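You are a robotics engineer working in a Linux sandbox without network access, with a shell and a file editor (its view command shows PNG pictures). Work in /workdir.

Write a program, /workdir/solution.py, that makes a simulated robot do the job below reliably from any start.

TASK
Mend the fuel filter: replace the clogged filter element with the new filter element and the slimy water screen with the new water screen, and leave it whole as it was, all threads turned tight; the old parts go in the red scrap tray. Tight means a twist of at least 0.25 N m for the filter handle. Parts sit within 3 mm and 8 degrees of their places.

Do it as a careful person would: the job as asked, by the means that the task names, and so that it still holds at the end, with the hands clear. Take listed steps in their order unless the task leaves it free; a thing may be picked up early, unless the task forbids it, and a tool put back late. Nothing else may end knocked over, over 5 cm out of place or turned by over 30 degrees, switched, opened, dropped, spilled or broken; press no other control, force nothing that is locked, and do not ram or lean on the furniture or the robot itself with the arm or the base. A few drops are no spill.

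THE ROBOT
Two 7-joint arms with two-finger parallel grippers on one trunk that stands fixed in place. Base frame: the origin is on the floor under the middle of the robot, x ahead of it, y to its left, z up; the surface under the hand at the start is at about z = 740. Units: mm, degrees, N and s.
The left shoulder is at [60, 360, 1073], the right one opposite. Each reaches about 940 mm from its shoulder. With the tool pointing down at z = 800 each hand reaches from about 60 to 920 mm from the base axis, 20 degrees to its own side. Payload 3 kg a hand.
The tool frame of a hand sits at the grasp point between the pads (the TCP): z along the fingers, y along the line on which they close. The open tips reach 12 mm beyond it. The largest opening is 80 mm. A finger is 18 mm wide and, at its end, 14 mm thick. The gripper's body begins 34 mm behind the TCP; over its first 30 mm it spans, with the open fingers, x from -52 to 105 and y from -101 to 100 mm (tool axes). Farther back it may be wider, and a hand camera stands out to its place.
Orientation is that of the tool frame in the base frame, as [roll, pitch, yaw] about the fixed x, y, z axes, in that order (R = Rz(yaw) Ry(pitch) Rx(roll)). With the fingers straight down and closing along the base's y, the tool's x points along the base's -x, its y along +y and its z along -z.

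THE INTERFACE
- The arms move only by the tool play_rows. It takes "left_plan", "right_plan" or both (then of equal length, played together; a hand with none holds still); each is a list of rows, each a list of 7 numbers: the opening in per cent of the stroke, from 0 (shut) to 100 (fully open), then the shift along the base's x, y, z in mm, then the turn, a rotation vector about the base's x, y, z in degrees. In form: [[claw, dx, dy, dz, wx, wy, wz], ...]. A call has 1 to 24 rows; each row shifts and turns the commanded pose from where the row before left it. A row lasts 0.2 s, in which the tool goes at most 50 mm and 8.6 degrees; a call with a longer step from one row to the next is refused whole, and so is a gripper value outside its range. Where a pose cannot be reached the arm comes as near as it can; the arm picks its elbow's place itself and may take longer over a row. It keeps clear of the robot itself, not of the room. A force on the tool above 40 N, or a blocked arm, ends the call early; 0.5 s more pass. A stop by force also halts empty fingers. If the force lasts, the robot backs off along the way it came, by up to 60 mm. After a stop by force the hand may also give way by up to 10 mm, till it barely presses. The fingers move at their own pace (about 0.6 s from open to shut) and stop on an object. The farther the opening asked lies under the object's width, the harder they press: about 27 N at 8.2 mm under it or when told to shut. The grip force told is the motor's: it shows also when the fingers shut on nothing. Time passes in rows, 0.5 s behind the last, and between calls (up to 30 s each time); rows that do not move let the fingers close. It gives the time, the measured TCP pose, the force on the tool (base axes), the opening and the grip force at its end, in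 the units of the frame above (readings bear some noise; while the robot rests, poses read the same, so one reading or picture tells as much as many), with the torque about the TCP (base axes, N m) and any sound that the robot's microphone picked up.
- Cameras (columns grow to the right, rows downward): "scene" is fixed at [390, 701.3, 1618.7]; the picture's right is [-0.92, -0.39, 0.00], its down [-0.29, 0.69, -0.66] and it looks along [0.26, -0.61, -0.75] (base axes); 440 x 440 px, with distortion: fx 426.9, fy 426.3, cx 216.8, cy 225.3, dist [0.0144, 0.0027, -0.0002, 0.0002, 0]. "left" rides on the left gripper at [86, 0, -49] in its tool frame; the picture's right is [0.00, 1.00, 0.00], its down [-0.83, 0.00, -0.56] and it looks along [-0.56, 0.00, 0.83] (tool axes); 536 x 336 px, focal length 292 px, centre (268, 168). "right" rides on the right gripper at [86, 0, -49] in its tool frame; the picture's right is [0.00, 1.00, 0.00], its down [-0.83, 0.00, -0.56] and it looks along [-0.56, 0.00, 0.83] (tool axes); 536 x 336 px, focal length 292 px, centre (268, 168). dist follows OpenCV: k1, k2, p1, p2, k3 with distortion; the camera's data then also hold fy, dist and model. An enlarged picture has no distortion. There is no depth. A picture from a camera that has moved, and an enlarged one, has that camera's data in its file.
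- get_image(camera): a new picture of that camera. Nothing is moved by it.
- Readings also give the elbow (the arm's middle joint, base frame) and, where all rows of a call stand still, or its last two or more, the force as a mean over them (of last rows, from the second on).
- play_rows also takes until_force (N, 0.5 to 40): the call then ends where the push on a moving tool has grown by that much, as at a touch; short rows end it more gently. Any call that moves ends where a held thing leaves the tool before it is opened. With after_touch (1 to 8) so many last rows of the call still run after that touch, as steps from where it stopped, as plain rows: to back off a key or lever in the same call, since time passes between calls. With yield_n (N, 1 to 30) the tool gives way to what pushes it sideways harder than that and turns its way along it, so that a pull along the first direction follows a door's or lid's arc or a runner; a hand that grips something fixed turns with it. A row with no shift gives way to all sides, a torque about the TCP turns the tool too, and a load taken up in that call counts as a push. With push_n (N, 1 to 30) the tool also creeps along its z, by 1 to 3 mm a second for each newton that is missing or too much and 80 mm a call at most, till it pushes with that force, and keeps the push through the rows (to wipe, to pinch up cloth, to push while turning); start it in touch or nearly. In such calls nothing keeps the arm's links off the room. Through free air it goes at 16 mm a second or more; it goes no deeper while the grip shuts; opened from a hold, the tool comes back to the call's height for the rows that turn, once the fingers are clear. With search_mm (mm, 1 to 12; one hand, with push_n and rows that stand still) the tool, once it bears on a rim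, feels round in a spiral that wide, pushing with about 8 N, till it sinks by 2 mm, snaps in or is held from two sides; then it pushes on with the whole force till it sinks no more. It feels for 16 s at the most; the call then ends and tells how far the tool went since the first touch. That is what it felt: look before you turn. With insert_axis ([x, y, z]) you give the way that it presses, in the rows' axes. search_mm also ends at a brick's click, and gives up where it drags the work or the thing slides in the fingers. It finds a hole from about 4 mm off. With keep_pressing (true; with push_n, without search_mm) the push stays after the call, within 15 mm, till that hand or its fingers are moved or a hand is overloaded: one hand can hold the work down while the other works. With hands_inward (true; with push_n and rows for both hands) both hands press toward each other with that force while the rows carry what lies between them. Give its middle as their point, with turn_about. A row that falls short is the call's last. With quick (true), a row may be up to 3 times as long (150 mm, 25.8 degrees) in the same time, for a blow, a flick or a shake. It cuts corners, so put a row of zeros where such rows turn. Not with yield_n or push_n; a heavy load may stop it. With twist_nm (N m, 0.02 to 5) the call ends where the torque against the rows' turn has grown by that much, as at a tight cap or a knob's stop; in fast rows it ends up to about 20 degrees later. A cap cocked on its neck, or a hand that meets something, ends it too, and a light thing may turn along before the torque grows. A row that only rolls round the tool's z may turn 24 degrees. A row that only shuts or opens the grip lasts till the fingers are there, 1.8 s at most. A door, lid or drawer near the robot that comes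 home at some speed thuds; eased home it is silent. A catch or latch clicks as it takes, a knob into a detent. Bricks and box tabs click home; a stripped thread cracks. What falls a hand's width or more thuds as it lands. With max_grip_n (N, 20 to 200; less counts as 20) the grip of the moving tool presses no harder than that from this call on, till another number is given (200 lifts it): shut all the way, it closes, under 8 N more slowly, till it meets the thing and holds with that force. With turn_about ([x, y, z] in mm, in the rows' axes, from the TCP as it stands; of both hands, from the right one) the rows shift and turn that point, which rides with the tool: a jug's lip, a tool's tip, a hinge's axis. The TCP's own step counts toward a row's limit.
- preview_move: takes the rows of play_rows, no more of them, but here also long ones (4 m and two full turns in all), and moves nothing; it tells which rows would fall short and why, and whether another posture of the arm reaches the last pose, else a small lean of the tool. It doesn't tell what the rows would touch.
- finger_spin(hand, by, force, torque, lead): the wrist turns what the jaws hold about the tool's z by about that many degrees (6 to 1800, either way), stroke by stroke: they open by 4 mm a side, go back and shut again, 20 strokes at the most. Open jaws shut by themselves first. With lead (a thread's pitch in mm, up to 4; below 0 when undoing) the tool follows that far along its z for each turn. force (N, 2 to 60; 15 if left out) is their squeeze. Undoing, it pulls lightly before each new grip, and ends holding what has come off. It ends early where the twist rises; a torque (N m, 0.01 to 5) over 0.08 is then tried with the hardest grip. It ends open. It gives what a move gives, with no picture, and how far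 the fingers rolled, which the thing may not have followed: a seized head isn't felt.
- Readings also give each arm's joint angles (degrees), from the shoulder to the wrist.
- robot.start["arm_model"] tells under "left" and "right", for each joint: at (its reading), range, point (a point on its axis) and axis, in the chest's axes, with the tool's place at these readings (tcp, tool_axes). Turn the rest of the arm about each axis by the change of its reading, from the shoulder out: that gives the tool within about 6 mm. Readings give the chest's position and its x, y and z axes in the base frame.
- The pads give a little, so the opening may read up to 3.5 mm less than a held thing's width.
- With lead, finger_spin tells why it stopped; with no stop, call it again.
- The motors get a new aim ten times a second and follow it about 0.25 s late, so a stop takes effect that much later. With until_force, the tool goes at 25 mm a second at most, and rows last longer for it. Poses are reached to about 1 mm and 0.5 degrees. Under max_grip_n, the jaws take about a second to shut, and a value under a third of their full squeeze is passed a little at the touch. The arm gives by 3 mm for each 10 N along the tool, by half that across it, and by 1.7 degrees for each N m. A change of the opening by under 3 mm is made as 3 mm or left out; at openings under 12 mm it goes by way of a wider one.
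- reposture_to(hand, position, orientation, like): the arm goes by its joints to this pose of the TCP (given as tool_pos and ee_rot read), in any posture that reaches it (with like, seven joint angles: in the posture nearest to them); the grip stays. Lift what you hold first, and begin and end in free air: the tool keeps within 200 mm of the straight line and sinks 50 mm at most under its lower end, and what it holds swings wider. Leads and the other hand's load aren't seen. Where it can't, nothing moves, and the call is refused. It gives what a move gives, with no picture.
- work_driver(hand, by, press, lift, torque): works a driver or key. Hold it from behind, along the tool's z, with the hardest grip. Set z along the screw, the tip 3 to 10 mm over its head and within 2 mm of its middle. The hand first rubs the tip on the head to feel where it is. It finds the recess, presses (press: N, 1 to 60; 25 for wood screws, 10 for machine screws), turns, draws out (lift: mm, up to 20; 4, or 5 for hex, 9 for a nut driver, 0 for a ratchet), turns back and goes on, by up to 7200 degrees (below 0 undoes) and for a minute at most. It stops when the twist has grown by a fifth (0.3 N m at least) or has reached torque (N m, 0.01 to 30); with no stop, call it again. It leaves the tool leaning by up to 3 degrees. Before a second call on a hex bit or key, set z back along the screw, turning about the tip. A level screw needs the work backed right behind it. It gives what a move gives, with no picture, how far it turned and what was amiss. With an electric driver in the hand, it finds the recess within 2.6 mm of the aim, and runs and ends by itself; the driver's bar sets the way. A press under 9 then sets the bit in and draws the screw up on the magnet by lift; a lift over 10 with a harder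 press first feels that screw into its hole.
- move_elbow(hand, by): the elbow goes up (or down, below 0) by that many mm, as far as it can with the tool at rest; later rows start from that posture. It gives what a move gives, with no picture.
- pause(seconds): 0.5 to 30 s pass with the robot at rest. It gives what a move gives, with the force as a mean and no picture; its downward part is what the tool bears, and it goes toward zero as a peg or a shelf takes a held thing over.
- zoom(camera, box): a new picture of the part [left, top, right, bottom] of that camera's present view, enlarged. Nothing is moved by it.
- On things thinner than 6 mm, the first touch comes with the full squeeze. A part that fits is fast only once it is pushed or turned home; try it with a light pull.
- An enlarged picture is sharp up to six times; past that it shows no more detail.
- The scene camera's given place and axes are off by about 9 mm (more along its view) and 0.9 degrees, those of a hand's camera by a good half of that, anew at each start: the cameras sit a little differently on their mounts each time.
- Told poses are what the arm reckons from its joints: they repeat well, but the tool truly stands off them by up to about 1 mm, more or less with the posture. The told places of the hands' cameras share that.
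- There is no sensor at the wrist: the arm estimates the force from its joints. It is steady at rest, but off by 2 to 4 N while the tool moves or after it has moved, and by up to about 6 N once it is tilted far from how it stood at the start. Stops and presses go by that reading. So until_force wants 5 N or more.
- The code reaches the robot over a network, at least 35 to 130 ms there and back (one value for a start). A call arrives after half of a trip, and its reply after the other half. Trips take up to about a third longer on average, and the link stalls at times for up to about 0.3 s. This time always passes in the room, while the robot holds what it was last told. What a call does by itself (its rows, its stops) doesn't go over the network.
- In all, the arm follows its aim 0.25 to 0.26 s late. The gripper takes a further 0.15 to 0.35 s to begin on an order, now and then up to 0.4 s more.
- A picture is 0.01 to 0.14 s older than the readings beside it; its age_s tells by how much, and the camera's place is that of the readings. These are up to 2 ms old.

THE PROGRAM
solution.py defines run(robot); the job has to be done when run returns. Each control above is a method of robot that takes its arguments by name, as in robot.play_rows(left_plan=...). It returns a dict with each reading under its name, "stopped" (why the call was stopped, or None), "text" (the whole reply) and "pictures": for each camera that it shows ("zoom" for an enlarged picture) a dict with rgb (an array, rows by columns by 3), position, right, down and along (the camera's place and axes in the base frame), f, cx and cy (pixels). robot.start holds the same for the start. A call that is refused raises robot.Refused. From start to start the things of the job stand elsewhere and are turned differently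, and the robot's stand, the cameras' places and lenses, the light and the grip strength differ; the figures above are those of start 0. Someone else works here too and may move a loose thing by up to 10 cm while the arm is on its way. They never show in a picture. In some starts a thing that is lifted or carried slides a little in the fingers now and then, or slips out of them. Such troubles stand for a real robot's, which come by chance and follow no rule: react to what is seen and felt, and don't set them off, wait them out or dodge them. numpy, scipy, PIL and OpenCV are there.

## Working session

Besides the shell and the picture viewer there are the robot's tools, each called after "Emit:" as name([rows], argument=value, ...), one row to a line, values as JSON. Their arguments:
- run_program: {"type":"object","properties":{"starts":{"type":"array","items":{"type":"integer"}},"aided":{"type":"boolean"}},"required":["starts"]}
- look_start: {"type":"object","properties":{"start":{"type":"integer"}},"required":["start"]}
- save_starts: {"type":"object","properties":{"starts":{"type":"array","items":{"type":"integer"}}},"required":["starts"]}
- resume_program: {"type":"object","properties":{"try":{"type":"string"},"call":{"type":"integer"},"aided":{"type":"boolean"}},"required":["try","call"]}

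Start 0 reads:
t: 0.0
left_tool_pos: [458.1, 248.4, 1171.8]
left_ee_rot: [-179.7, 0.1, -179.8]
left_ft_force: [0.0, 0.0, 0.0]
left_torque: [0.0, 0.0, 0.0]
left_gripper_width: 80.0
left_grasp_force: 0.1
left_joint angles: [5.8, -26.9, 8.1, 130.7, 4.0, 75.9, 12.2]
left_elbow: [-11.0, 354.9, 1391.9]
right_tool_pos: [508.0, -211.1, 1126.7]
right_ee_rot: [-180.0, 0.0, -179.9]
right_ft_force: [0.0, 0.0, 0.0]
right_torque: [0.0, 0.0, 0.0]
right_gripper_width: 80.0
right_grasp_force: 0.0
right_joint angles: [9.1, -15.4, 8.5, 127.0, 2.4, 68.2, 16.3]
right_elbow: [53.1, -349.0, 1399.1]
chest position: [-0.0, -0.1, 1073.2]
chest axes: [[1.0, 0.0004, 0.0], [-0.0004, 1.0, 0.0], [0.0, 0.0, 1.0]]
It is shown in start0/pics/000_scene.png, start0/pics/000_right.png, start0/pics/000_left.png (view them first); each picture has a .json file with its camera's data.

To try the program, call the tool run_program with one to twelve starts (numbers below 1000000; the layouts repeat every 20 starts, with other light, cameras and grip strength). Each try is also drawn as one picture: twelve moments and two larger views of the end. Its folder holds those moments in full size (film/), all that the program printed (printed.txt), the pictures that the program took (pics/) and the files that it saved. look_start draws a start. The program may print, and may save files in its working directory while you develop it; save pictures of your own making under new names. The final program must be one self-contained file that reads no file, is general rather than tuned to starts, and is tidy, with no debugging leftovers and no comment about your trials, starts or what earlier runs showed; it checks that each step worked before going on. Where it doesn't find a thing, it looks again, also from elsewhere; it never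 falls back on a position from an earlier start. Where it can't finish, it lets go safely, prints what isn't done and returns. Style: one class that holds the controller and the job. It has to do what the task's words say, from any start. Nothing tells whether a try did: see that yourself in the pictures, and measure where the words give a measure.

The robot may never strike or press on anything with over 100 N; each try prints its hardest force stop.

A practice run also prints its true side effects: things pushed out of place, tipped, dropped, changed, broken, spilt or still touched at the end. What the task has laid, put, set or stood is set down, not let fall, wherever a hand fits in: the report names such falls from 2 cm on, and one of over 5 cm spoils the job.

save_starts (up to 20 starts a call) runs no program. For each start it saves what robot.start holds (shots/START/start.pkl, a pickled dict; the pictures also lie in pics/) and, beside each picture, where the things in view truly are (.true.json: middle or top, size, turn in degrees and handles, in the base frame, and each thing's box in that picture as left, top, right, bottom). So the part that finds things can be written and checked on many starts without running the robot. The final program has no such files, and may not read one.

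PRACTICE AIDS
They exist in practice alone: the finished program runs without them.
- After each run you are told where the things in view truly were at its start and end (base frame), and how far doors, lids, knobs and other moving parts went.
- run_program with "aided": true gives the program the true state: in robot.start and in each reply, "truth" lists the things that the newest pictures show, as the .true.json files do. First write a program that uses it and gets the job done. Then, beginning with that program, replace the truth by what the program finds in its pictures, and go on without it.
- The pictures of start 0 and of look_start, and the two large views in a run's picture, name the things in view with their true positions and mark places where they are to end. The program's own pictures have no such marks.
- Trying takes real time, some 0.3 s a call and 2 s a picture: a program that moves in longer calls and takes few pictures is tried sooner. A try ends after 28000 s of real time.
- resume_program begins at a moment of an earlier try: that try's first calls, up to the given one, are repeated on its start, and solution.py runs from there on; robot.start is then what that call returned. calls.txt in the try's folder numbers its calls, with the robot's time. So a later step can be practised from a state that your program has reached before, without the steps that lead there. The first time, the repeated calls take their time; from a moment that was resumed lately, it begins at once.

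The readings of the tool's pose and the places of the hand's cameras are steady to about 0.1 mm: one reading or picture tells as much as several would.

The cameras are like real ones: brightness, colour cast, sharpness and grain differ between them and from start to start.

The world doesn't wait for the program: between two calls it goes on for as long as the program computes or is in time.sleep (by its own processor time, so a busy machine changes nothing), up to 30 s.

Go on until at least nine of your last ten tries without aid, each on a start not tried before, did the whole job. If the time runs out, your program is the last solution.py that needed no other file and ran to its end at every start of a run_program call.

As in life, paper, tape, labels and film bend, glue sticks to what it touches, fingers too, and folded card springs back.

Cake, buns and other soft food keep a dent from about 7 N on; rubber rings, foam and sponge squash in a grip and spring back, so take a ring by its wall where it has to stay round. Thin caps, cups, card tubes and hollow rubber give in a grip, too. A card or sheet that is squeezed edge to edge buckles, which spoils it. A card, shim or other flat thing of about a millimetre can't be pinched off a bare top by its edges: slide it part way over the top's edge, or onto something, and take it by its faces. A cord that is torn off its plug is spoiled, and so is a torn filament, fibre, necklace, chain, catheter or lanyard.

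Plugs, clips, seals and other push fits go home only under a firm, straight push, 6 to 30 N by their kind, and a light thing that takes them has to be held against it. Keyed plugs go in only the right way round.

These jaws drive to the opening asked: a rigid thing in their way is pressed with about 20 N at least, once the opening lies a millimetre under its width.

```bash
cd /workdir; ls -laR . | head -50; cat start0/pics/*.json; nproc; free -g
```

```text
.:
total 16
drwxr-xr-x  4 agent agent 4096 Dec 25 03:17 .
drwxr-xr-x 22 root  root  4096 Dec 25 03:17 ..
drwxr-xr-x  2 agent agent 4096 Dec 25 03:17 pics
drwxr-xr-x  3 agent agent 4096 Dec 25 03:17 start0

./pics:
total 8
drwxr-xr-x 2 agent agent 4096 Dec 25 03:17 .
drwxr-xr-x 4 agent agent 4096 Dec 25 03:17 ..

./start0:
total 12
drwxr-xr-x 3 agent agent 4096 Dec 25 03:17 .
drwxr-xr-x 4 agent agent 4096 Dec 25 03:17 ..
drwxr-xr-x 2 agent agent 4096 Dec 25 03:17 pics

./start0/pics:
total 812
drwxr-xr-x 2 agent agent   4096 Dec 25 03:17 .
drwxr-xr-x 3 agent agent   4096 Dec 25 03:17 ..
-rw-r--r-- 1 agent agent    195 Jan  1  1970 000_left.json
-rw-r--r-- 1 agent agent 254517 Jan  1  1970 000_left.png
-rw-r--r-- 1 agent agent    193 Jan  1  1970 000_right.json
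-rw-r--r-- 1 agent agent 281841 Jan  1  1970 000_right.png
-rw-r--r-- 1 agent agent    274 Jan  1  1970 000_scene.json
-rw-r--r-- 1 agent agent 270018 Jan  1  1970 000_scene.png
{"position": [371.4, 249.0, 1220.4], "right": [-0.0024, 1.0, -0.0047], "down": [0.8274, 0.0047, 0.5615], "along": [0.5615, -0.0025, -0.8274], "f": 292.5, "cx": 268.0, "cy": 168.0, "age_s": 0.027}{"position": [421.3, -211.4, 1175.1], "right": [-0.0014, 1.0, 0.0002], "down": [0.8281, 0.0009, 0.5606], "along": [0.5606, 0.001, -0.8281], "f": 292.5, "cx": 268.0, "cy": 168.0, "age_s": 0.032}{"position": [390.0, 701.3, 1618.7], "right": [-0.9203, -0.3911, 0.0], "down": [-0.2931, 0.6897, -0.6621], "along": [0.259, -0.6094, -0.7494], "f": 426.9, "cx": 216.8, "cy": 225.3, "fy": 426.3, "dist": [0.0144, 0.0027, -0.0002, 0.0002, 0], "model": "radial", "age_s": 0.046}2
               total        used        free      shared  buff/cache   available
Mem:               3           0           3           0           0           3
Swap:              0           0           0
```

View /workdir/start0/pics/000_scene.png

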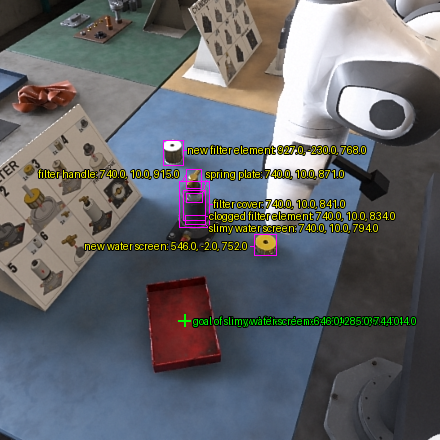

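View /workdir/start0/pics/000_right.png

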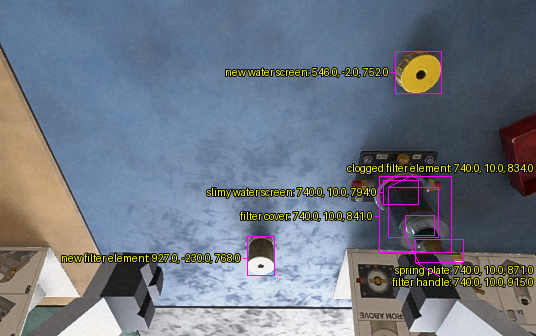

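View /workdir/start0/pics/000_left.png

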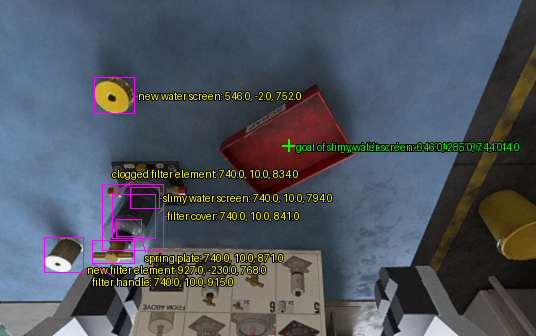

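Emit:
save_starts(starts=[0,1,2,3,4,5,6,7,8,9,10,11,12,13,14,15,16,17,18,19])

```text
shots/0: start.pkl, pics/000_scene.true.json, pics/000_right.true.json, pics/000_left.true.json
shots/1: start.pkl, pics/000_scene.true.json, pics/000_right.true.json, pics/000_left.true.json
shots/2: start.pkl, pics/000_scene.true.json, pics/000_right.true.json, pics/000_left.true.json
shots/3: start.pkl, pics/000_scene.true.json, pics/000_right.true.json, pics/000_left.true.json
shots/4: start.pkl, pics/000_scene.true.json, pics/000_right.true.json, pics/000_left.true.json
shots/5: start.pkl, pics/000_scene.true.json, pics/000_right.true.json, pics/000_left.true.json
shots/6: start.pkl, pics/000_scene.true.json, pics/000_right.true.json, pics/000_left.true.json
shots/7: start.pkl, pics/000_scene.true.json, pics/000_right.true.json, pics/000_left.true.json
shots/8: start.pkl, pics/000_scene.true.json, pics/000_right.true.json, pics/000_left.true.json
shots/9: start.pkl, pics/000_scene.true.json, pics/000_right.true.json, pics/000_left.true.json
shots/10: start.pkl, pics/000_scene.true.json, pics/000_right.true.json, pics/000_left.true.json
shots/11: start.pkl, pics/000_scene.true.json, pics/000_right.true.json, pics/000_left.true.json
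shots/12: start.pkl, pics/000_scene.true.json, pics/000_right.true.json, pics/000_left.true.json
shots/13: start.pkl, pics/000_scene.true.json, pics/000_right.true.json, pics/000_left.true.json
shots/14: start.pkl, pics/000_scene.true.json, pics/000_right.true.json, pics/000_left.true.json
shots/15: start.pkl, pics/000_scene.true.json, pics/000_right.true.json, pics/000_left.true.json
shots/16: start.pkl, pics/000_scene.true.json, pics/000_right.true.json, pics/000_left.true.json
shots/17: start.pkl, pics/000_scene.true.json, pics/000_right.true.json, pics/000_left.true.json
shots/18: start.pkl, pics/000_scene.true.json, pics/000_right.true.json, pics/000_left.true.json
shots/19: start.pkl, pics/000_scene.true.json, pics/000_right.true.json, pics/000_left.true.json
```

Emit:
look_start(start=1)

```text
t: 0.0
left_tool_pos: [592.1, 197.6, 1171.6]
left_ee_rot: [180.0, -0.2, -180.0]
left_ft_force: [0.0, 0.0, 0.0]
left_torque: [0.0, 0.0, 0.0]
left_gripper_width: 80.0
left_grasp_force: 0.0
left_joint angles: [11.8, -1.2, 5.1, 105.0, 0.2, 76.3, 16.9]
left_elbow: [133.0, 336.9, 1391.1]
right_tool_pos: [647.3, -198.1, 1140.1]
right_ee_rot: [180.0, 0.1, -180.0]
right_ft_force: [0.0, 0.0, 0.0]
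right_torque: [0.0, 0.0, 0.0]
right_gripper_width: 80.0
right_grasp_force: 0.1
right_joint angles: [10.9, 8.7, 4.8, 97.2, -0.8, 74.0, 16.0]
right_elbow: [185.1, -329.1, 1373.2]
chest position: [0.0, -0.0, 1072.9]
chest axes: [[1.0, 0.0, 0.0], [0.0, 1.0, 0.0], [0.0, 0.0, 1.0]]
pictures: runs/002_start1/pics/000_scene.png, runs/002_start1/pics/000_right.png, runs/002_start1/pics/000_left.png
```

```bash
cd /workdir; ls shots/0 shots/0/pics; cat shots/0/pics/000_scene.true.json; echo; python3 -c "
import pickle
d=pickle.load(open('shots/0/start.pkl','rb'))
for k,v in d.items():
    if k=='pictures':
        for c,p in v.items(): print(c,{a:(b if a!='rgb' else b.shape) for a,b in p.items()})
    else: print(k,':',v)
"; python3 -V; python3 -c "import cv2,scipy,numpy;print(cv2.__version__,scipy.__version__,numpy.__version__)"; pip list 2>/dev/null
```

```text
shots/0:
pics
start.pkl

shots/0/pics:
000_left.json
000_left.png
000_left.true.json
000_right.json
000_right.png
000_right.true.json
000_scene.json
000_scene.png
000_scene.true.json
{"time_s": 0.0, "things": [{"name": "new water screen", "centre": [546.0, -2.0, 752.0], "size": [54.0, 54.0, 24.0], "yaw": 167.0, "tilt": 0, "foot_top_z": [740.0, 764.0], "box": [254, 234, 276, 255]}, {"name": "new filter element", "centre": [927.0, -230.0, 768.0], "size": [56.0, 56.0, 56.0], "yaw": 175.0, "tilt": 0, "foot_top_z": [740.0, 796.0], "box": [163, 140, 183, 165]}, {"name": "spring plate", "centre": [740.0, 10.0, 871.0], "size": [40.0, 40.0, 18.0], "yaw": -90.0, "tilt": 0, "foot_top_z": [862.0, 880.0], "box": [186, 193, 202, 202]}, {"name": "filter cover", "centre": [740.0, 10.0, 841.0], "size": [71.0, 71.0, 119.0], "yaw": -90.0, "tilt": 0, "foot_top_z": [782.0, 901.0], "box": [179, 181, 209, 227]}, {"name": "filter handle", "centre":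 [740.0, 10.0, 915.0], "size": [60.0, 22.0, 28.0], "yaw": -90.0, "tilt": 0, "foot_top_z": [901.0, 929.0], "box": [186, 169, 201, 188]}, {"name": "clogged filter element", "centre": [740.0, 10.0, 834.0], "size": [56.0, 56.0, 56.0], "yaw": -90.0, "tilt": 0, "foot_top_z": [806.0, 862.0], "box": [183, 190, 205, 220]}, {"name": "slimy water screen", "centre": [740.0, 10.0, 794.0], "size": [54.0, 54.0, 24.0], "yaw": -90.0, "tilt": 0, "foot_top_z": [782.0, 806.0], "box": [185, 215, 205, 224]}, {"name": "red scrap tray", "top": [646.0, 285.0, 744.0], "size": [190.0, 130.0], "yaw": -57.0}]}
stopped : None
text : t: 0.0
left_tool_pos: [458.1, 248.4, 1171.8]
left_ee_rot: [-179.7, 0.1, -179.8]
left_ft_force: [0.0, 0.0, 0.0]
left_torque: [0.0, 0.0, 0.0]
left_gripper_width: 80.0
left_grasp_force: 0.1
left_joint angles: [5.8, -26.9, 8.1, 130.7, 4.0, 75.9, 12.2]
left_elbow: [-11.0, 354.9, 1391.9]
right_tool_pos: [508.0, -211.1, 1126.7]
right_ee_rot: [-180.0, 0.0, -179.9]
right_ft_force: [0.0, 0.0, 0.0]
right_torque: [0.0, 0.0, 0.0]
right_gripper_width: 80.0
right_grasp_force: 0.0
right_joint angles: [9.1, -15.4, 8.5, 127.0, 2.4, 68.2, 16.3]
right_elbow: [53.1, -349.0, 1399.1]
chest position: [-0.0, -0.1, 1073.2]
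chest axes: [[1.0, 0.0004, 0.0], [-0.0004, 1.0, 0.0], [0.0, 0.0, 1.0]]
t : 0.0
left_tool_pos : [458.1, 248.4, 1171.8]
left_ee_rot : [-179.7, 0.1, -179.8]
left_ft_force : [0.0, 0.0, 0.0]
left_torque : [0.0, 0.0, 0.0]
left_gripper_width : 80.0
left_grasp_force : 0.1
left_joint angles : [5.8, -26.9, 8.1, 130.7, 4.0, 75.9, 12.2]
left_elbow : [-11.0, 354.9, 1391.9]
right_tool_pos : [508.0, -211.1, 1126.7]
right_ee_rot : [-180.0, 0.0, -179.9]
right_ft_force : [0.0, 0.0, 0.0]
right_torque : [0.0, 0.0, 0.0]
right_gripper_width : 80.0
right_grasp_force : 0.0
right_joint angles : [9.1, -15.4, 8.5, 127.0, 2.4, 68.2, 16.3]
right_elbow : [53.1, -349.0, 1399.1]
chest position : [-0.0, -0.1, 1073.2]
chest axes : [[1.0, 0.0004, 0.0], [-0.0004, 1.0, 0.0], [0.0, 0.0, 1.0]]
scene {'position': array([ 390. ,  701.3, 1618.7]), 'right': array([-0.9203, -0.3911,  0.    ]), 'down': array([-0.2931,  0.6897, -0.6621]), 'along': array([ 0.259 , -0.6094, -0.7494]), 'f': 426.9, 'cx': 216.8, 'cy': 225.3, 'fy': 426.3, 'dist': array([ 0.0144,  0.0027, -0.0002,  0.0002,  0.    ]), 'model': 'radial', 'age_s': 0.046, 'rgb': (440, 440, 3)}
right {'position': array([ 421.3, -211.4, 1175.1]), 'right': array([-1.4e-03,  1.0e+00,  2.0e-04]), 'down': array([0.8281, 0.0009, 0.5606]), 'along': array([ 0.5606,  0.001 , -0.8281]), 'f': 292.5, 'cx': 268.0, 'cy': 168.0, 'age_s': 0.032, 'rgb': (336, 536, 3)}
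left {'position': array([ 371.4,  249. , 1220.4]), 'right': array([-0.0024,  1.    , -0.0047]), 'down': array([0.8274, 0.0047, 0.5615]), 'along': array([ 0.5615, -0.0025, -0.8274]), 'f': 292.5, 'cx': 268.0, 'cy': 168.0, 'age_s': 0.027, 'rgb': (336, 536, 3)}
arm_model : {'left': {'at': [5.8, -26.86, 8.12, 130.69, 4.05, 75.85, 12.22], 'range': [[-164.0, 164.0], [-99.0, 99.0], [-164.0, 164.0], [6.0, 174.0], [-164.0, 164.0], [-33.0, 179.0], [-209.0, 119.0]], 'point': [[60.0, 360.0, 0.0], [60.0, 360.0, 0.0], [-82.1, 374.4, 281.9], [-10.7, 355.5, 318.8], [371.8, 267.6, 305.6], [371.8, 267.6, 305.6], [458.0, 248.7, 198.8]], 'axis': [[0.0, 0.0, -1.0], [0.1011, 0.9949, 0.0], [0.4495, -0.0457, -0.8921], [0.2255, 0.9722, 0.0638], [-0.9485, 0.2041, 0.2424], [0.2092, 0.9779, -0.0047], [-0.001, 0.005, 1.0]], 'slides': [False, False, False, False, False, False, False], 'tcp': [458.1, 248.2, 98.8], 'tool_axes': [[-1.0, -0.0026, -0.001], [-0.0026, 1.0, -0.005], [0.001, -0.005, -1.0]]}, 'right': {'at': [9.09, -15.41, 8.48, 127.04, 2.43, 68.22, 16.29], 'range': [[-164.0, 164.0], [-99.0, 99.0], [-164.0, 164.0], [6.0, 174.0], [-164.0, 164.0], [-33.0, 179.0], [-209.0, 119.0]], 'point': [[60.0, -360.0, 0.0], [60.0, -360.0, 0.0], [-22.9, -373.3, 304.6], [52.9, -348.8, 326.3], [423.4, -236.4, 260.4], [423.4, -236.4, 260.4], [507.8, -211.6, 153.4]], 'axis': [[0.0, 0.0, 1.0], [-0.158, 0.9874, 0.0], [-0.2623, -0.042, 0.9641], [-0.2966, 0.9542, -0.0392], [0.891, 0.2617, -0.371], [-0.2818, 0.9595, 0.0002], [-0.0001, 0.0001, -1.0]], 'slides': [False, False, False, False, False, False, False], 'tcp': [507.8, -211.5, 53.4], 'tool_axes': [[-1.0, -0.0013, 0.0001], [-0.0013, 1.0, 0.0001], [-0.0001, 0.0001, -1.0]]}}
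Python 3.13.15
4.12.0 1.16.1 2.3.5
```

View /workdir/runs/002_start1/pics/000_scene.png

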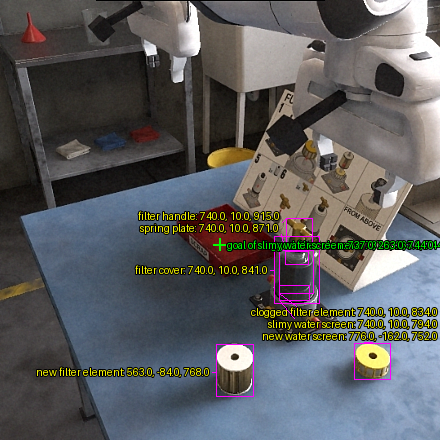

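```bash
cd /workdir; mkdir -p dev; cat > dev/tab.py <<'E'
import json,pickle,numpy as np
from PIL import Image
for s in range(20):
    T={}
    for c in ('scene','left','right'):
        for t in json.load(open(f'shots/{s}/pics/000_{c}.true.json'))['things']:
            T.setdefault(t['name'],dict(t,cams=[]))['cams'].append(c[0])
    d=pickle.load(open(f'shots/{s}/start.pkl','rb'))
    print(s,'scene',d['pictures']['scene']['position'],'L',d['left_tool_pos'],'R',d['right_tool_pos'],'chest',d['chest position'])
    for n,t in T.items():
        print('    ',n,t.get('centre',t.get('top')),t['size'],t['yaw'],''.join(t['cams']))
ims=[]
for s in range(20):
    d=pickle.load(open(f'shots/{s}/start.pkl','rb'))
    ims.append(d['pictures']['scene']['rgb'])
    print(ims[-1].shape,end=' ')
import cv2
ims=[cv2.resize(i,(440,440)) for i in ims]
Image.fromarray(np.vstack([np.hstack(ims[i*4:i*4+4]) for i in range(3)])).save('dev/scenesA.png')
Image.fromarray(np.vstack([np.hstack(ims[i*4:i*4+4]) for i in range(3,5)])).save('dev/scenesB.png')
E
python3 dev/tab.py
```

```text
0 scene [ 390.   701.3 1618.7] L [458.1, 248.4, 1171.8] R [508.0, -211.1, 1126.7] chest [-0.0, -0.1, 1073.2]
     new water screen [546.0, -2.0, 752.0] [54.0, 54.0, 24.0] 167.0 slr
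     new filter element [927.0, -230.0, 768.0] [56.0, 56.0, 56.0] 175.0 slr
     spring plate [740.0, 10.0, 871.0] [40.0, 40.0, 18.0] -90.0 slr
     filter cover [740.0, 10.0, 841.0] [71.0, 71.0, 119.0] -90.0 slr
     filter handle [740.0, 10.0, 915.0] [60.0, 22.0, 28.0] -90.0 slr
     clogged filter element [740.0, 10.0, 834.0] [56.0, 56.0, 56.0] -90.0 slr
     slimy water screen [740.0, 10.0, 794.0] [54.0, 54.0, 24.0] -90.0 slr
     red scrap tray [646.0, 285.0, 744.0] [190.0, 130.0] -57.0 slr
1 scene [ 289.5 -586.3 1407.3] L [592.1, 197.6, 1171.6] R [647.3, -198.1, 1140.1] chest [0.0, -0.0, 1072.9]
     new water screen [776.0, -162.0, 752.0] [54.0, 54.0, 24.0] 116.0 slr
     new filter element [563.0, -84.0, 768.0] [56.0, 56.0, 56.0] 113.0 slr
     spring plate [740.0, 10.0, 871.0] [40.0, 40.0, 18.0] -90.0 slr
     filter cover [740.0, 10.0, 841.0] [71.0, 71.0, 119.0] -90.0 slr
     filter handle [740.0, 10.0, 915.0] [60.0, 22.0, 28.0] -90.0 slr
     clogged filter element [740.0, 10.0, 834.0] [56.0, 56.0, 56.0] -90.0 slr
     slimy water screen [740.0, 10.0, 794.0] [54.0, 54.0, 24.0] -90.0 slr
     red scrap tray [737.0, 263.0, 744.0] [190.0, 130.0] -85.0 slr
2 scene [ 299.   614.2 1635.4] L [580.3, 238.8, 1173.5] R [515.6, -218.0, 1104.9] chest [0.0, 0.1, 1073.1]
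     new water screen [548.0, -161.0, 752.0] [54.0, 54.0, 24.0] 7.0 slr
     new filter element [752.0, -28.0, 768.0] [56.0, 56.0, 56.0] -169.0 slr
     spring plate [640.0, 10.0, 871.0] [40.0, 40.0, 18.0] -90.0 slr
     filter cover [640.0, 10.0, 841.0] [71.0, 71.0, 119.0] -90.0 slr
     filter handle [640.0, 10.0, 915.0] [60.0, 22.0, 28.0] -90.0 slr
     clogged filter element [640.0, 10.0, 834.0] [56.0, 56.0, 56.0] -90.0 slr
     slimy water screen [640.0, 10.0, 794.0] [54.0, 54.0, 24.0] -90.0 slr
     red scrap tray [657.0, 198.0, 744.0] [190.0, 130.0] -100.0 slr
     scrap tray [657.0, 198.0, 757.0] [200.0, 140.0, 35.0] -100.0 slr
3 scene [ 409.7  782.4 1557.4] L [591.0, 318.0, 1129.7] R [508.7, -68.3, 1134.3] chest [-0.0, 0.1, 1073.0]
     new water screen [681.0, 193.0, 752.0] [54.0, 54.0, 24.0] 93.0 slr
     new filter element [519.0, 27.0, 768.0] [56.0, 56.0, 56.0] -53.0 slr
     spring plate [640.0, 60.0, 871.0] [40.0, 40.0, 18.0] -90.0 slr
     filter cover [640.0, 60.0, 841.0] [71.0, 71.0, 119.0] -90.0 slr
     filter handle [640.0, 60.0, 915.0] [60.0, 22.0, 28.0] -90.0 slr
     clogged filter element [640.0, 60.0, 834.0] [56.0, 56.0, 56.0] -90.0 slr
     slimy water screen [640.0, 60.0, 794.0] [54.0, 54.0, 24.0] -90.0 slr
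     red scrap tray [513.0, 292.0, 744.0] [190.0, 130.0] -77.0 slr
     scrap tray [513.0, 292.0, 757.0] [200.0, 140.0, 35.0] -77.0 slr
     leaflet [919.0, 301.0, 873.0] [420.0, 193.0, 265.0] -86.0 slr
4 scene [ 326.8  820.8 1514.8] L [509.4, 105.7, 1138.0] R [606.4, -307.0, 1166.8] chest [-0.0, -0.0, 1073.0]
     new water screen [621.0, -314.0, 752.0] [54.0, 54.0, 24.0] 37.0 slr
     new filter element [515.0, -148.0, 768.0] [56.0, 56.0, 56.0] -96.0 slr
     spring plate [640.0, -40.0, 871.0] [40.0, 40.0, 18.0] -90.0 slr
     filter cover [640.0, -40.0, 841.0] [71.0, 71.0, 119.0] -90.0 slr
     filter handle [640.0, -40.0, 915.0] [60.0, 22.0, 28.0] -90.0 slr
     clogged filter element [640.0, -40.0, 834.0] [56.0, 56.0, 56.0] -90.0 slr
     slimy water screen [640.0, -40.0, 794.0] [54.0, 54.0, 24.0] -90.0 slr
     red scrap tray [498.0, 139.0, 744.0] [190.0, 130.0] -58.0 slr
     scrap tray [498.0, 139.0, 757.0] [200.0, 140.0, 35.0] -58.0 slr
5 scene [  -7.1  782.1 1830.4] L [546.4, 263.2, 1169.5] R [515.5, -253.2, 1112.7] chest [0.0, 0.1, 1073.0]
     new water screen [702.0, -311.0, 752.0] [54.0, 54.0, 24.0] -159.0 slr
     new filter element [659.0, -102.0, 768.0] [56.0, 56.0, 56.0] 130.0 slr
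     spring plate [640.0, 10.0, 871.0] [40.0, 40.0, 18.0] -90.0 slr
     filter cover [640.0, 10.0, 841.0] [71.0, 71.0, 119.0] -90.0 slr
     filter handle [640.0, 10.0, 915.0] [60.0, 22.0, 28.0] -90.0 slr
     clogged filter element [640.0, 10.0, 834.0] [56.0, 56.0, 56.0] -90.0 slr
     slimy water screen [640.0, 10.0, 794.0] [54.0, 54.0, 24.0] -90.0 slr
     red scrap tray [592.0, 292.0, 744.0] [190.0, 130.0] -77.0 slr
     scrap tray [592.0, 292.0, 757.0] [200.0, 140.0, 35.0] -77.0 slr
6 scene [ 150.8  527.7 1586.2] L [520.7, 219.6, 1146.3] R [625.4, -306.9, 1138.9] chest [0.0, -0.0, 1073.0]
     new water screen [779.0, -92.0, 752.0] [54.0, 54.0, 24.0] -156.0 slr
     new filter element [585.0, -183.0, 768.0] [56.0, 56.0, 56.0] -110.0 slr
     spring plate [640.0, -40.0, 871.0] [40.0, 40.0, 18.0] -90.0 slr
     filter cover [640.0, -40.0, 841.0] [71.0, 71.0, 119.0] -90.0 slr
     filter handle [640.0, -40.0, 915.0] [60.0, 22.0, 28.0] -90.0 slr
     clogged filter element [640.0, -40.0, 834.0] [56.0, 56.0, 56.0] -90.0 slr
     slimy water screen [640.0, -40.0, 794.0] [54.0, 54.0, 24.0] -90.0 slr
     red scrap tray [627.0, 237.0, 744.0] [190.0, 130.0] -63.0 slr
     scrap tray [627.0, 237.0, 757.0] [200.0, 140.0, 35.0] -63.0 slr
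7 scene [ 352.5  665.2 1556.6] L [528.1, 126.0, 1174.0] R [423.4, -295.0, 1149.6] chest [-0.0, 0.0, 1073.2]
     new water screen [652.0, -261.0, 752.0] [54.0, 54.0, 24.0] -8.0 slr
     new filter element [557.0, -209.0, 768.0] [56.0, 56.0, 56.0] 67.0 slr
     spring plate [640.0, -90.0, 871.0] [40.0, 40.0, 18.0] -90.0 slr
     filter cover [640.0, -90.0, 841.0] [71.0, 71.0, 119.0] -90.0 slr
     filter handle [640.0, -90.0, 915.0] [60.0, 22.0, 28.0] -90.0 slr
     clogged filter element [640.0, -90.0, 834.0] [56.0, 56.0, 56.0] -90.0 slr
     slimy water screen [640.0, -90.0, 794.0] [54.0, 54.0, 24.0] -90.0 slr
     red scrap tray [597.0, 114.0, 744.0] [190.0, 130.0] -62.0 slr
     scrap tray [597.0, 114.0, 757.0] [200.0, 140.0, 35.0] -62.0 slr
8 scene [ 178.2 -559.4 1512.4] L [542.1, 210.0, 1156.9] R [527.3, -205.4, 1191.1] chest [0.0, -0.0, 1073.0]
     new water screen [417.0, -204.0, 752.0] [54.0, 54.0, 24.0] 70.0 slr
     new filter element [770.0, 21.0, 768.0] [56.0, 56.0, 56.0] -27.0 slr
     spring plate [640.0, 10.0, 871.0] [40.0, 40.0, 18.0] -90.0 slr
     filter cover [640.0, 10.0, 841.0] [71.0, 71.0, 119.0] -90.0 slr
     filter handle [640.0, 10.0, 915.0] [60.0, 22.0, 28.0] -90.0 slr
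     clogged filter element [640.0, 10.0, 834.0] [56.0, 56.0, 56.0] -90.0 slr
     slimy water screen [640.0, 10.0, 794.0] [54.0, 54.0, 24.0] -90.0 slr
     red scrap tray [576.0, 296.0, 744.0] [190.0, 130.0] -101.0 slr
     scrap tray [576.0, 296.0, 757.0] [200.0, 140.0, 35.0] -101.0 slr
9 scene [ 238.4 -913.  1636.7] L [611.8, 196.1, 1174.3] R [471.4, -298.3, 1200.4] chest [0.2, -0.0, 1072.9]
     new water screen [666.0, -3.0, 752.0] [54.0, 54.0, 24.0] 110.0 slr
     new filter element [854.0, -196.0, 768.0] [56.0, 56.0, 56.0] 60.0 slr
     spring plate [740.0, -90.0, 871.0] [40.0, 40.0, 18.0] -90.0 slr
     filter cover [740.0, -90.0, 841.0] [71.0, 71.0, 119.0] -90.0 slr
     filter handle [740.0, -90.0, 915.0] [60.0, 22.0, 28.0] -90.0 slr
     clogged filter element [740.0, -90.0, 834.0] [56.0, 56.0, 56.0] -90.0 slr
     slimy water screen [740.0, -90.0, 794.0] [54.0, 54.0, 24.0] -90.0 slr
     red scrap tray [742.0, 189.0, 744.0] [190.0, 130.0] -63.0 slr
     scrap tray [742.0, 189.0, 757.0] [200.0, 140.0, 35.0] -63.0 slr
10 scene [ 422.4  620.4 1635.6] L [513.1, 155.5, 1113.4] R [557.9, -234.2, 1137.8] chest [-0.2, 0.2, 1073.0]
     new water screen [648.0, -284.0, 752.0] [54.0, 54.0, 24.0] -166.0 slr
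     new filter element [782.0, -119.0, 768.0] [56.0, 56.0, 56.0] 19.0 slr
     spring plate [690.0, -40.0, 871.0] [40.0, 40.0, 18.0] -90.0 slr
     filter cover [690.0, -40.0, 841.0] [71.0, 71.0, 119.0] -90.0 slr
     filter handle [690.0, -40.0, 915.0] [60.0, 22.0, 28.0] -90.0 slr
     clogged filter element [690.0, -40.0, 834.0] [56.0, 56.0, 56.0] -90.0 slr
     slimy water screen [690.0, -40.0, 794.0] [54.0, 54.0, 24.0] -90.0 slr
     red scrap tray [719.0, 202.0, 744.0] [190.0, 130.0] -97.0 slr
     scrap tray [719.0, 202.0, 757.0] [200.0, 140.0, 35.0] -97.0 slr
11 scene [ 225.4 -555.4 1374.8] L [529.0, 180.5, 1161.5] R [549.8, -278.0, 1193.0] chest [-0.0, 0.0, 1073.1]
     new water screen [766.0, -210.0, 752.0] [54.0, 54.0, 24.0] -79.0 slr
     new filter element [878.0, -211.0, 768.0] [56.0, 56.0, 56.0] -121.0 slr
     spring plate [690.0, -40.0, 871.0] [40.0, 40.0, 18.0] -90.0 slr
     filter cover [690.0, -40.0, 841.0] [71.0, 71.0, 119.0] -90.0 slr
     filter handle [690.0, -40.0, 915.0] [60.0, 22.0, 28.0] -90.0 slr
     clogged filter element [690.0, -40.0, 834.0] [56.0, 56.0, 56.0] -90.0 slr
     slimy water screen [690.0, -40.0, 794.0] [54.0, 54.0, 24.0] -90.0 slr
     red scrap tray [653.0, 257.0, 744.0] [190.0, 130.0] -70.0 slr
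     scrap tray [653.0, 257.0, 757.0] [200.0, 140.0, 35.0] -70.0 slr
12 scene [  81.5  609.4 1443.2] L [509.3, 218.7, 1143.6] R [539.9, -273.3, 1131.0] chest [-0.1, 0.0, 1072.9]
     new water screen [534.0, -140.0, 752.0] [54.0, 54.0, 24.0] 157.0 slr
     new filter element [605.0, -266.0, 768.0] [56.0, 56.0, 56.0] -144.0 slr
     spring plate [640.0, 10.0, 871.0] [40.0, 40.0, 18.0] -90.0 slr
     filter cover [640.0, 10.0, 841.0] [71.0, 71.0, 119.0] -90.0 slr
     filter handle [640.0, 10.0, 915.0] [60.0, 22.0, 28.0] -90.0 slr
     clogged filter element [640.0, 10.0, 834.0] [56.0, 56.0, 56.0] -90.0 slr
     slimy water screen [640.0, 10.0, 794.0] [54.0, 54.0, 24.0] -90.0 slr
     red scrap tray [585.0, 297.0, 744.0] [190.0, 130.0] -112.0 slr
     scrap tray [585.0, 297.0, 757.0] [200.0, 140.0, 35.0] -112.0 slr
13 scene [ 249.   665.  1604.2] L [584.3, 306.9, 1183.7] R [634.7, -260.2, 1160.7] chest [0.1, -0.0, 1072.9]
     new water screen [776.0, -3.0, 752.0] [54.0, 54.0, 24.0] -88.0 slr
     new filter element [611.0, -111.0, 768.0] [56.0, 56.0, 56.0] -166.0 slr
     spring plate [640.0, 60.0, 871.0] [40.0, 40.0, 18.0] -90.0 slr
     filter cover [640.0, 60.0, 841.0] [71.0, 71.0, 119.0] -90.0 slr
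     filter handle [640.0, 60.0, 915.0] [60.0, 22.0, 28.0] -90.0 slr
     clogged filter element [640.0, 60.0, 834.0] [56.0, 56.0, 56.0] -90.0 slr
     slimy water screen [640.0, 60.0, 794.0] [54.0, 54.0, 24.0] -90.0 slr
     red scrap tray [630.0, 326.0, 744.0] [190.0, 130.0] -128.0 slr
     scrap tray [630.0, 326.0, 757.0] [200.0, 140.0, 35.0] -128.0 slr
14 scene [ 360.3  646.3 1598.7] L [476.9, 230.1, 1183.4] R [621.4, -261.1, 1160.7] chest [0.0, -0.1, 1073.0]
     new water screen [757.0, -93.0, 752.0] [54.0, 54.0, 24.0] -127.0 slr
     new filter element [564.0, -37.0, 768.0] [56.0, 56.0, 56.0] -22.0 slr
     spring plate [790.0, 60.0, 871.0] [40.0, 40.0, 18.0] -90.0 slr
     filter cover [790.0, 60.0, 841.0] [71.0, 71.0, 119.0] -90.0 slr
     filter handle [790.0, 60.0, 915.0] [60.0, 22.0, 28.0] -90.0 slr
     clogged filter element [790.0, 60.0, 834.0] [56.0, 56.0, 56.0] -90.0 slr
     slimy water screen [790.0, 60.0, 794.0] [54.0, 54.0, 24.0] -90.0 slr
     red scrap tray [719.0, 343.0, 744.0] [190.0, 130.0] -67.0 slr
15 scene [ 181.7  968.6 1626.9] L [588.2, 205.6, 1189.6] R [572.1, -304.1, 1148.2] chest [0.0, 0.1, 1073.1]
     new water screen [637.0, -260.0, 752.0] [54.0, 54.0, 24.0] -110.0 slr
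     new filter element [677.0, -97.0, 768.0] [56.0, 56.0, 56.0] -168.0 slr
     spring plate [640.0, 10.0, 871.0] [40.0, 40.0, 18.0] -90.0 slr
     filter cover [640.0, 10.0, 841.0] [71.0, 71.0, 119.0] -90.0 slr
     filter handle [640.0, 10.0, 915.0] [60.0, 22.0, 28.0] -90.0 slr
     clogged filter element [640.0, 10.0, 834.0] [56.0, 56.0, 56.0] -90.0 slr
     slimy water screen [640.0, 10.0, 794.0] [54.0, 54.0, 24.0] -90.0 slr
     red scrap tray [652.0, 291.0, 744.0] [190.0, 130.0] -77.0 slr
16 scene [ 242.8  666.1 1468.7] L [515.0, 266.5, 1183.8] R [585.8, -240.6, 1160.6] chest [0.1, 0.0, 1073.0]
     new water screen [757.0, -38.0, 752.0] [54.0, 54.0, 24.0] 73.0 slr
     new filter element [622.0, -158.0, 768.0] [56.0, 56.0, 56.0] 24.0 slr
     spring plate [640.0, 10.0, 871.0] [40.0, 40.0, 18.0] -90.0 slr
     filter cover [640.0, 10.0, 841.0] [71.0, 71.0, 119.0] -90.0 slr
     filter handle [640.0, 10.0, 915.0] [60.0, 22.0, 28.0] -90.0 slr
     clogged filter element [640.0, 10.0, 834.0] [56.0, 56.0, 56.0] -90.0 slr
     slimy water screen [640.0, 10.0, 794.0] [54.0, 54.0, 24.0] -90.0 slr
     red scrap tray [540.0, 265.0, 744.0] [190.0, 130.0] -71.0 slr
     scrap tray [540.0, 265.0, 757.0] [200.0, 140.0, 35.0] -71.0 slr
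17 scene [ 363.5 1080.6 1589.1] L [616.7, 229.8, 1117.4] R [547.2, -282.8, 1146.1] chest [-0.2, -0.1, 1072.9]
     new water screen [818.0, -211.0, 752.0] [54.0, 54.0, 24.0] 150.0 slr
     new filter element [745.0, -344.0, 768.0] [56.0, 56.0, 56.0] 26.0 slr
     spring plate [790.0, -40.0, 871.0] [40.0, 40.0, 18.0] -90.0 slr
     filter cover [790.0, -40.0, 841.0] [71.0, 71.0, 119.0] -90.0 slr
     filter handle [790.0, -40.0, 915.0] [60.0, 22.0, 28.0] -90.0 slr
     clogged filter element [790.0, -40.0, 834.0] [56.0, 56.0, 56.0] -90.0 slr
     slimy water screen [790.0, -40.0, 794.0] [54.0, 54.0, 24.0] -90.0 slr
     red scrap tray [802.0, 209.0, 744.0] [190.0, 130.0] -53.0 slr
     scrap tray [802.0, 209.0, 757.0] [200.0, 140.0, 35.0] -53.0 slr
18 scene [ 185.3  720.5 1460.9] L [583.7, 258.2, 1202.3] R [622.7, -286.1, 1173.6] chest [0.1, -0.0, 1073.0]
     new water screen [457.0, -106.0, 752.0] [54.0, 54.0, 24.0] -69.0 slr
     new filter element [731.0, -326.0, 768.0] [56.0, 56.0, 56.0] -154.0 slr
     spring plate [640.0, 10.0, 871.0] [40.0, 40.0, 18.0] -90.0 slr
     filter cover [640.0, 10.0, 841.0] [71.0, 71.0, 119.0] -90.0 slr
     filter handle [640.0, 10.0, 915.0] [60.0, 22.0, 28.0] -90.0 slr
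     clogged filter element [640.0, 10.0, 834.0] [56.0, 56.0, 56.0] -90.0 slr
     slimy water screen [640.0, 10.0, 794.0] [54.0, 54.0, 24.0] -90.0 slr
     red scrap tray [692.0, 254.0, 744.0] [190.0, 130.0] -95.0 slr
19 scene [ 326.1  636.8 1503.8] L [476.2, 193.1, 1184.2] R [568.4, -347.7, 1192.7] chest [0.1, 0.2, 1073.0]
     new water screen [620.0, -154.0, 752.0] [54.0, 54.0, 24.0] -92.0 slr
     new filter element [838.0, -131.0, 768.0] [56.0, 56.0, 56.0] 69.0 slr
     spring plate [690.0, -40.0, 871.0] [40.0, 40.0, 18.0] -90.0 slr
     filter cover [690.0, -40.0, 841.0] [71.0, 71.0, 119.0] -90.0 slr
     filter handle [690.0, -40.0, 915.0] [60.0, 22.0, 28.0] -90.0 slr
     clogged filter element [690.0, -40.0, 834.0] [56.0, 56.0, 56.0] -90.0 slr
     slimy water screen [690.0, -40.0, 794.0] [54.0, 54.0, 24.0] -90.0 slr
     red scrap tray [541.0, 187.0, 744.0] [190.0, 130.0] -81.0 slr
     scrap tray [541.0, 187.0, 757.0] [200.0, 140.0, 35.0] -81.0 slr
(440, 440, 3) (440, 440, 3) (440, 440, 3) (440, 440, 3) (440, 440, 3) (440, 440, 3) (440, 440, 3) (440, 440, 3) (440, 440, 3) (440, 440, 3) (440, 440, 3) (440, 440, 3) (440, 440, 3) (440, 440, 3) (440, 440, 3) (440, 440, 3) (440, 440, 3) (440, 440, 3) (440, 440, 3) (440, 440, 3) 
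```

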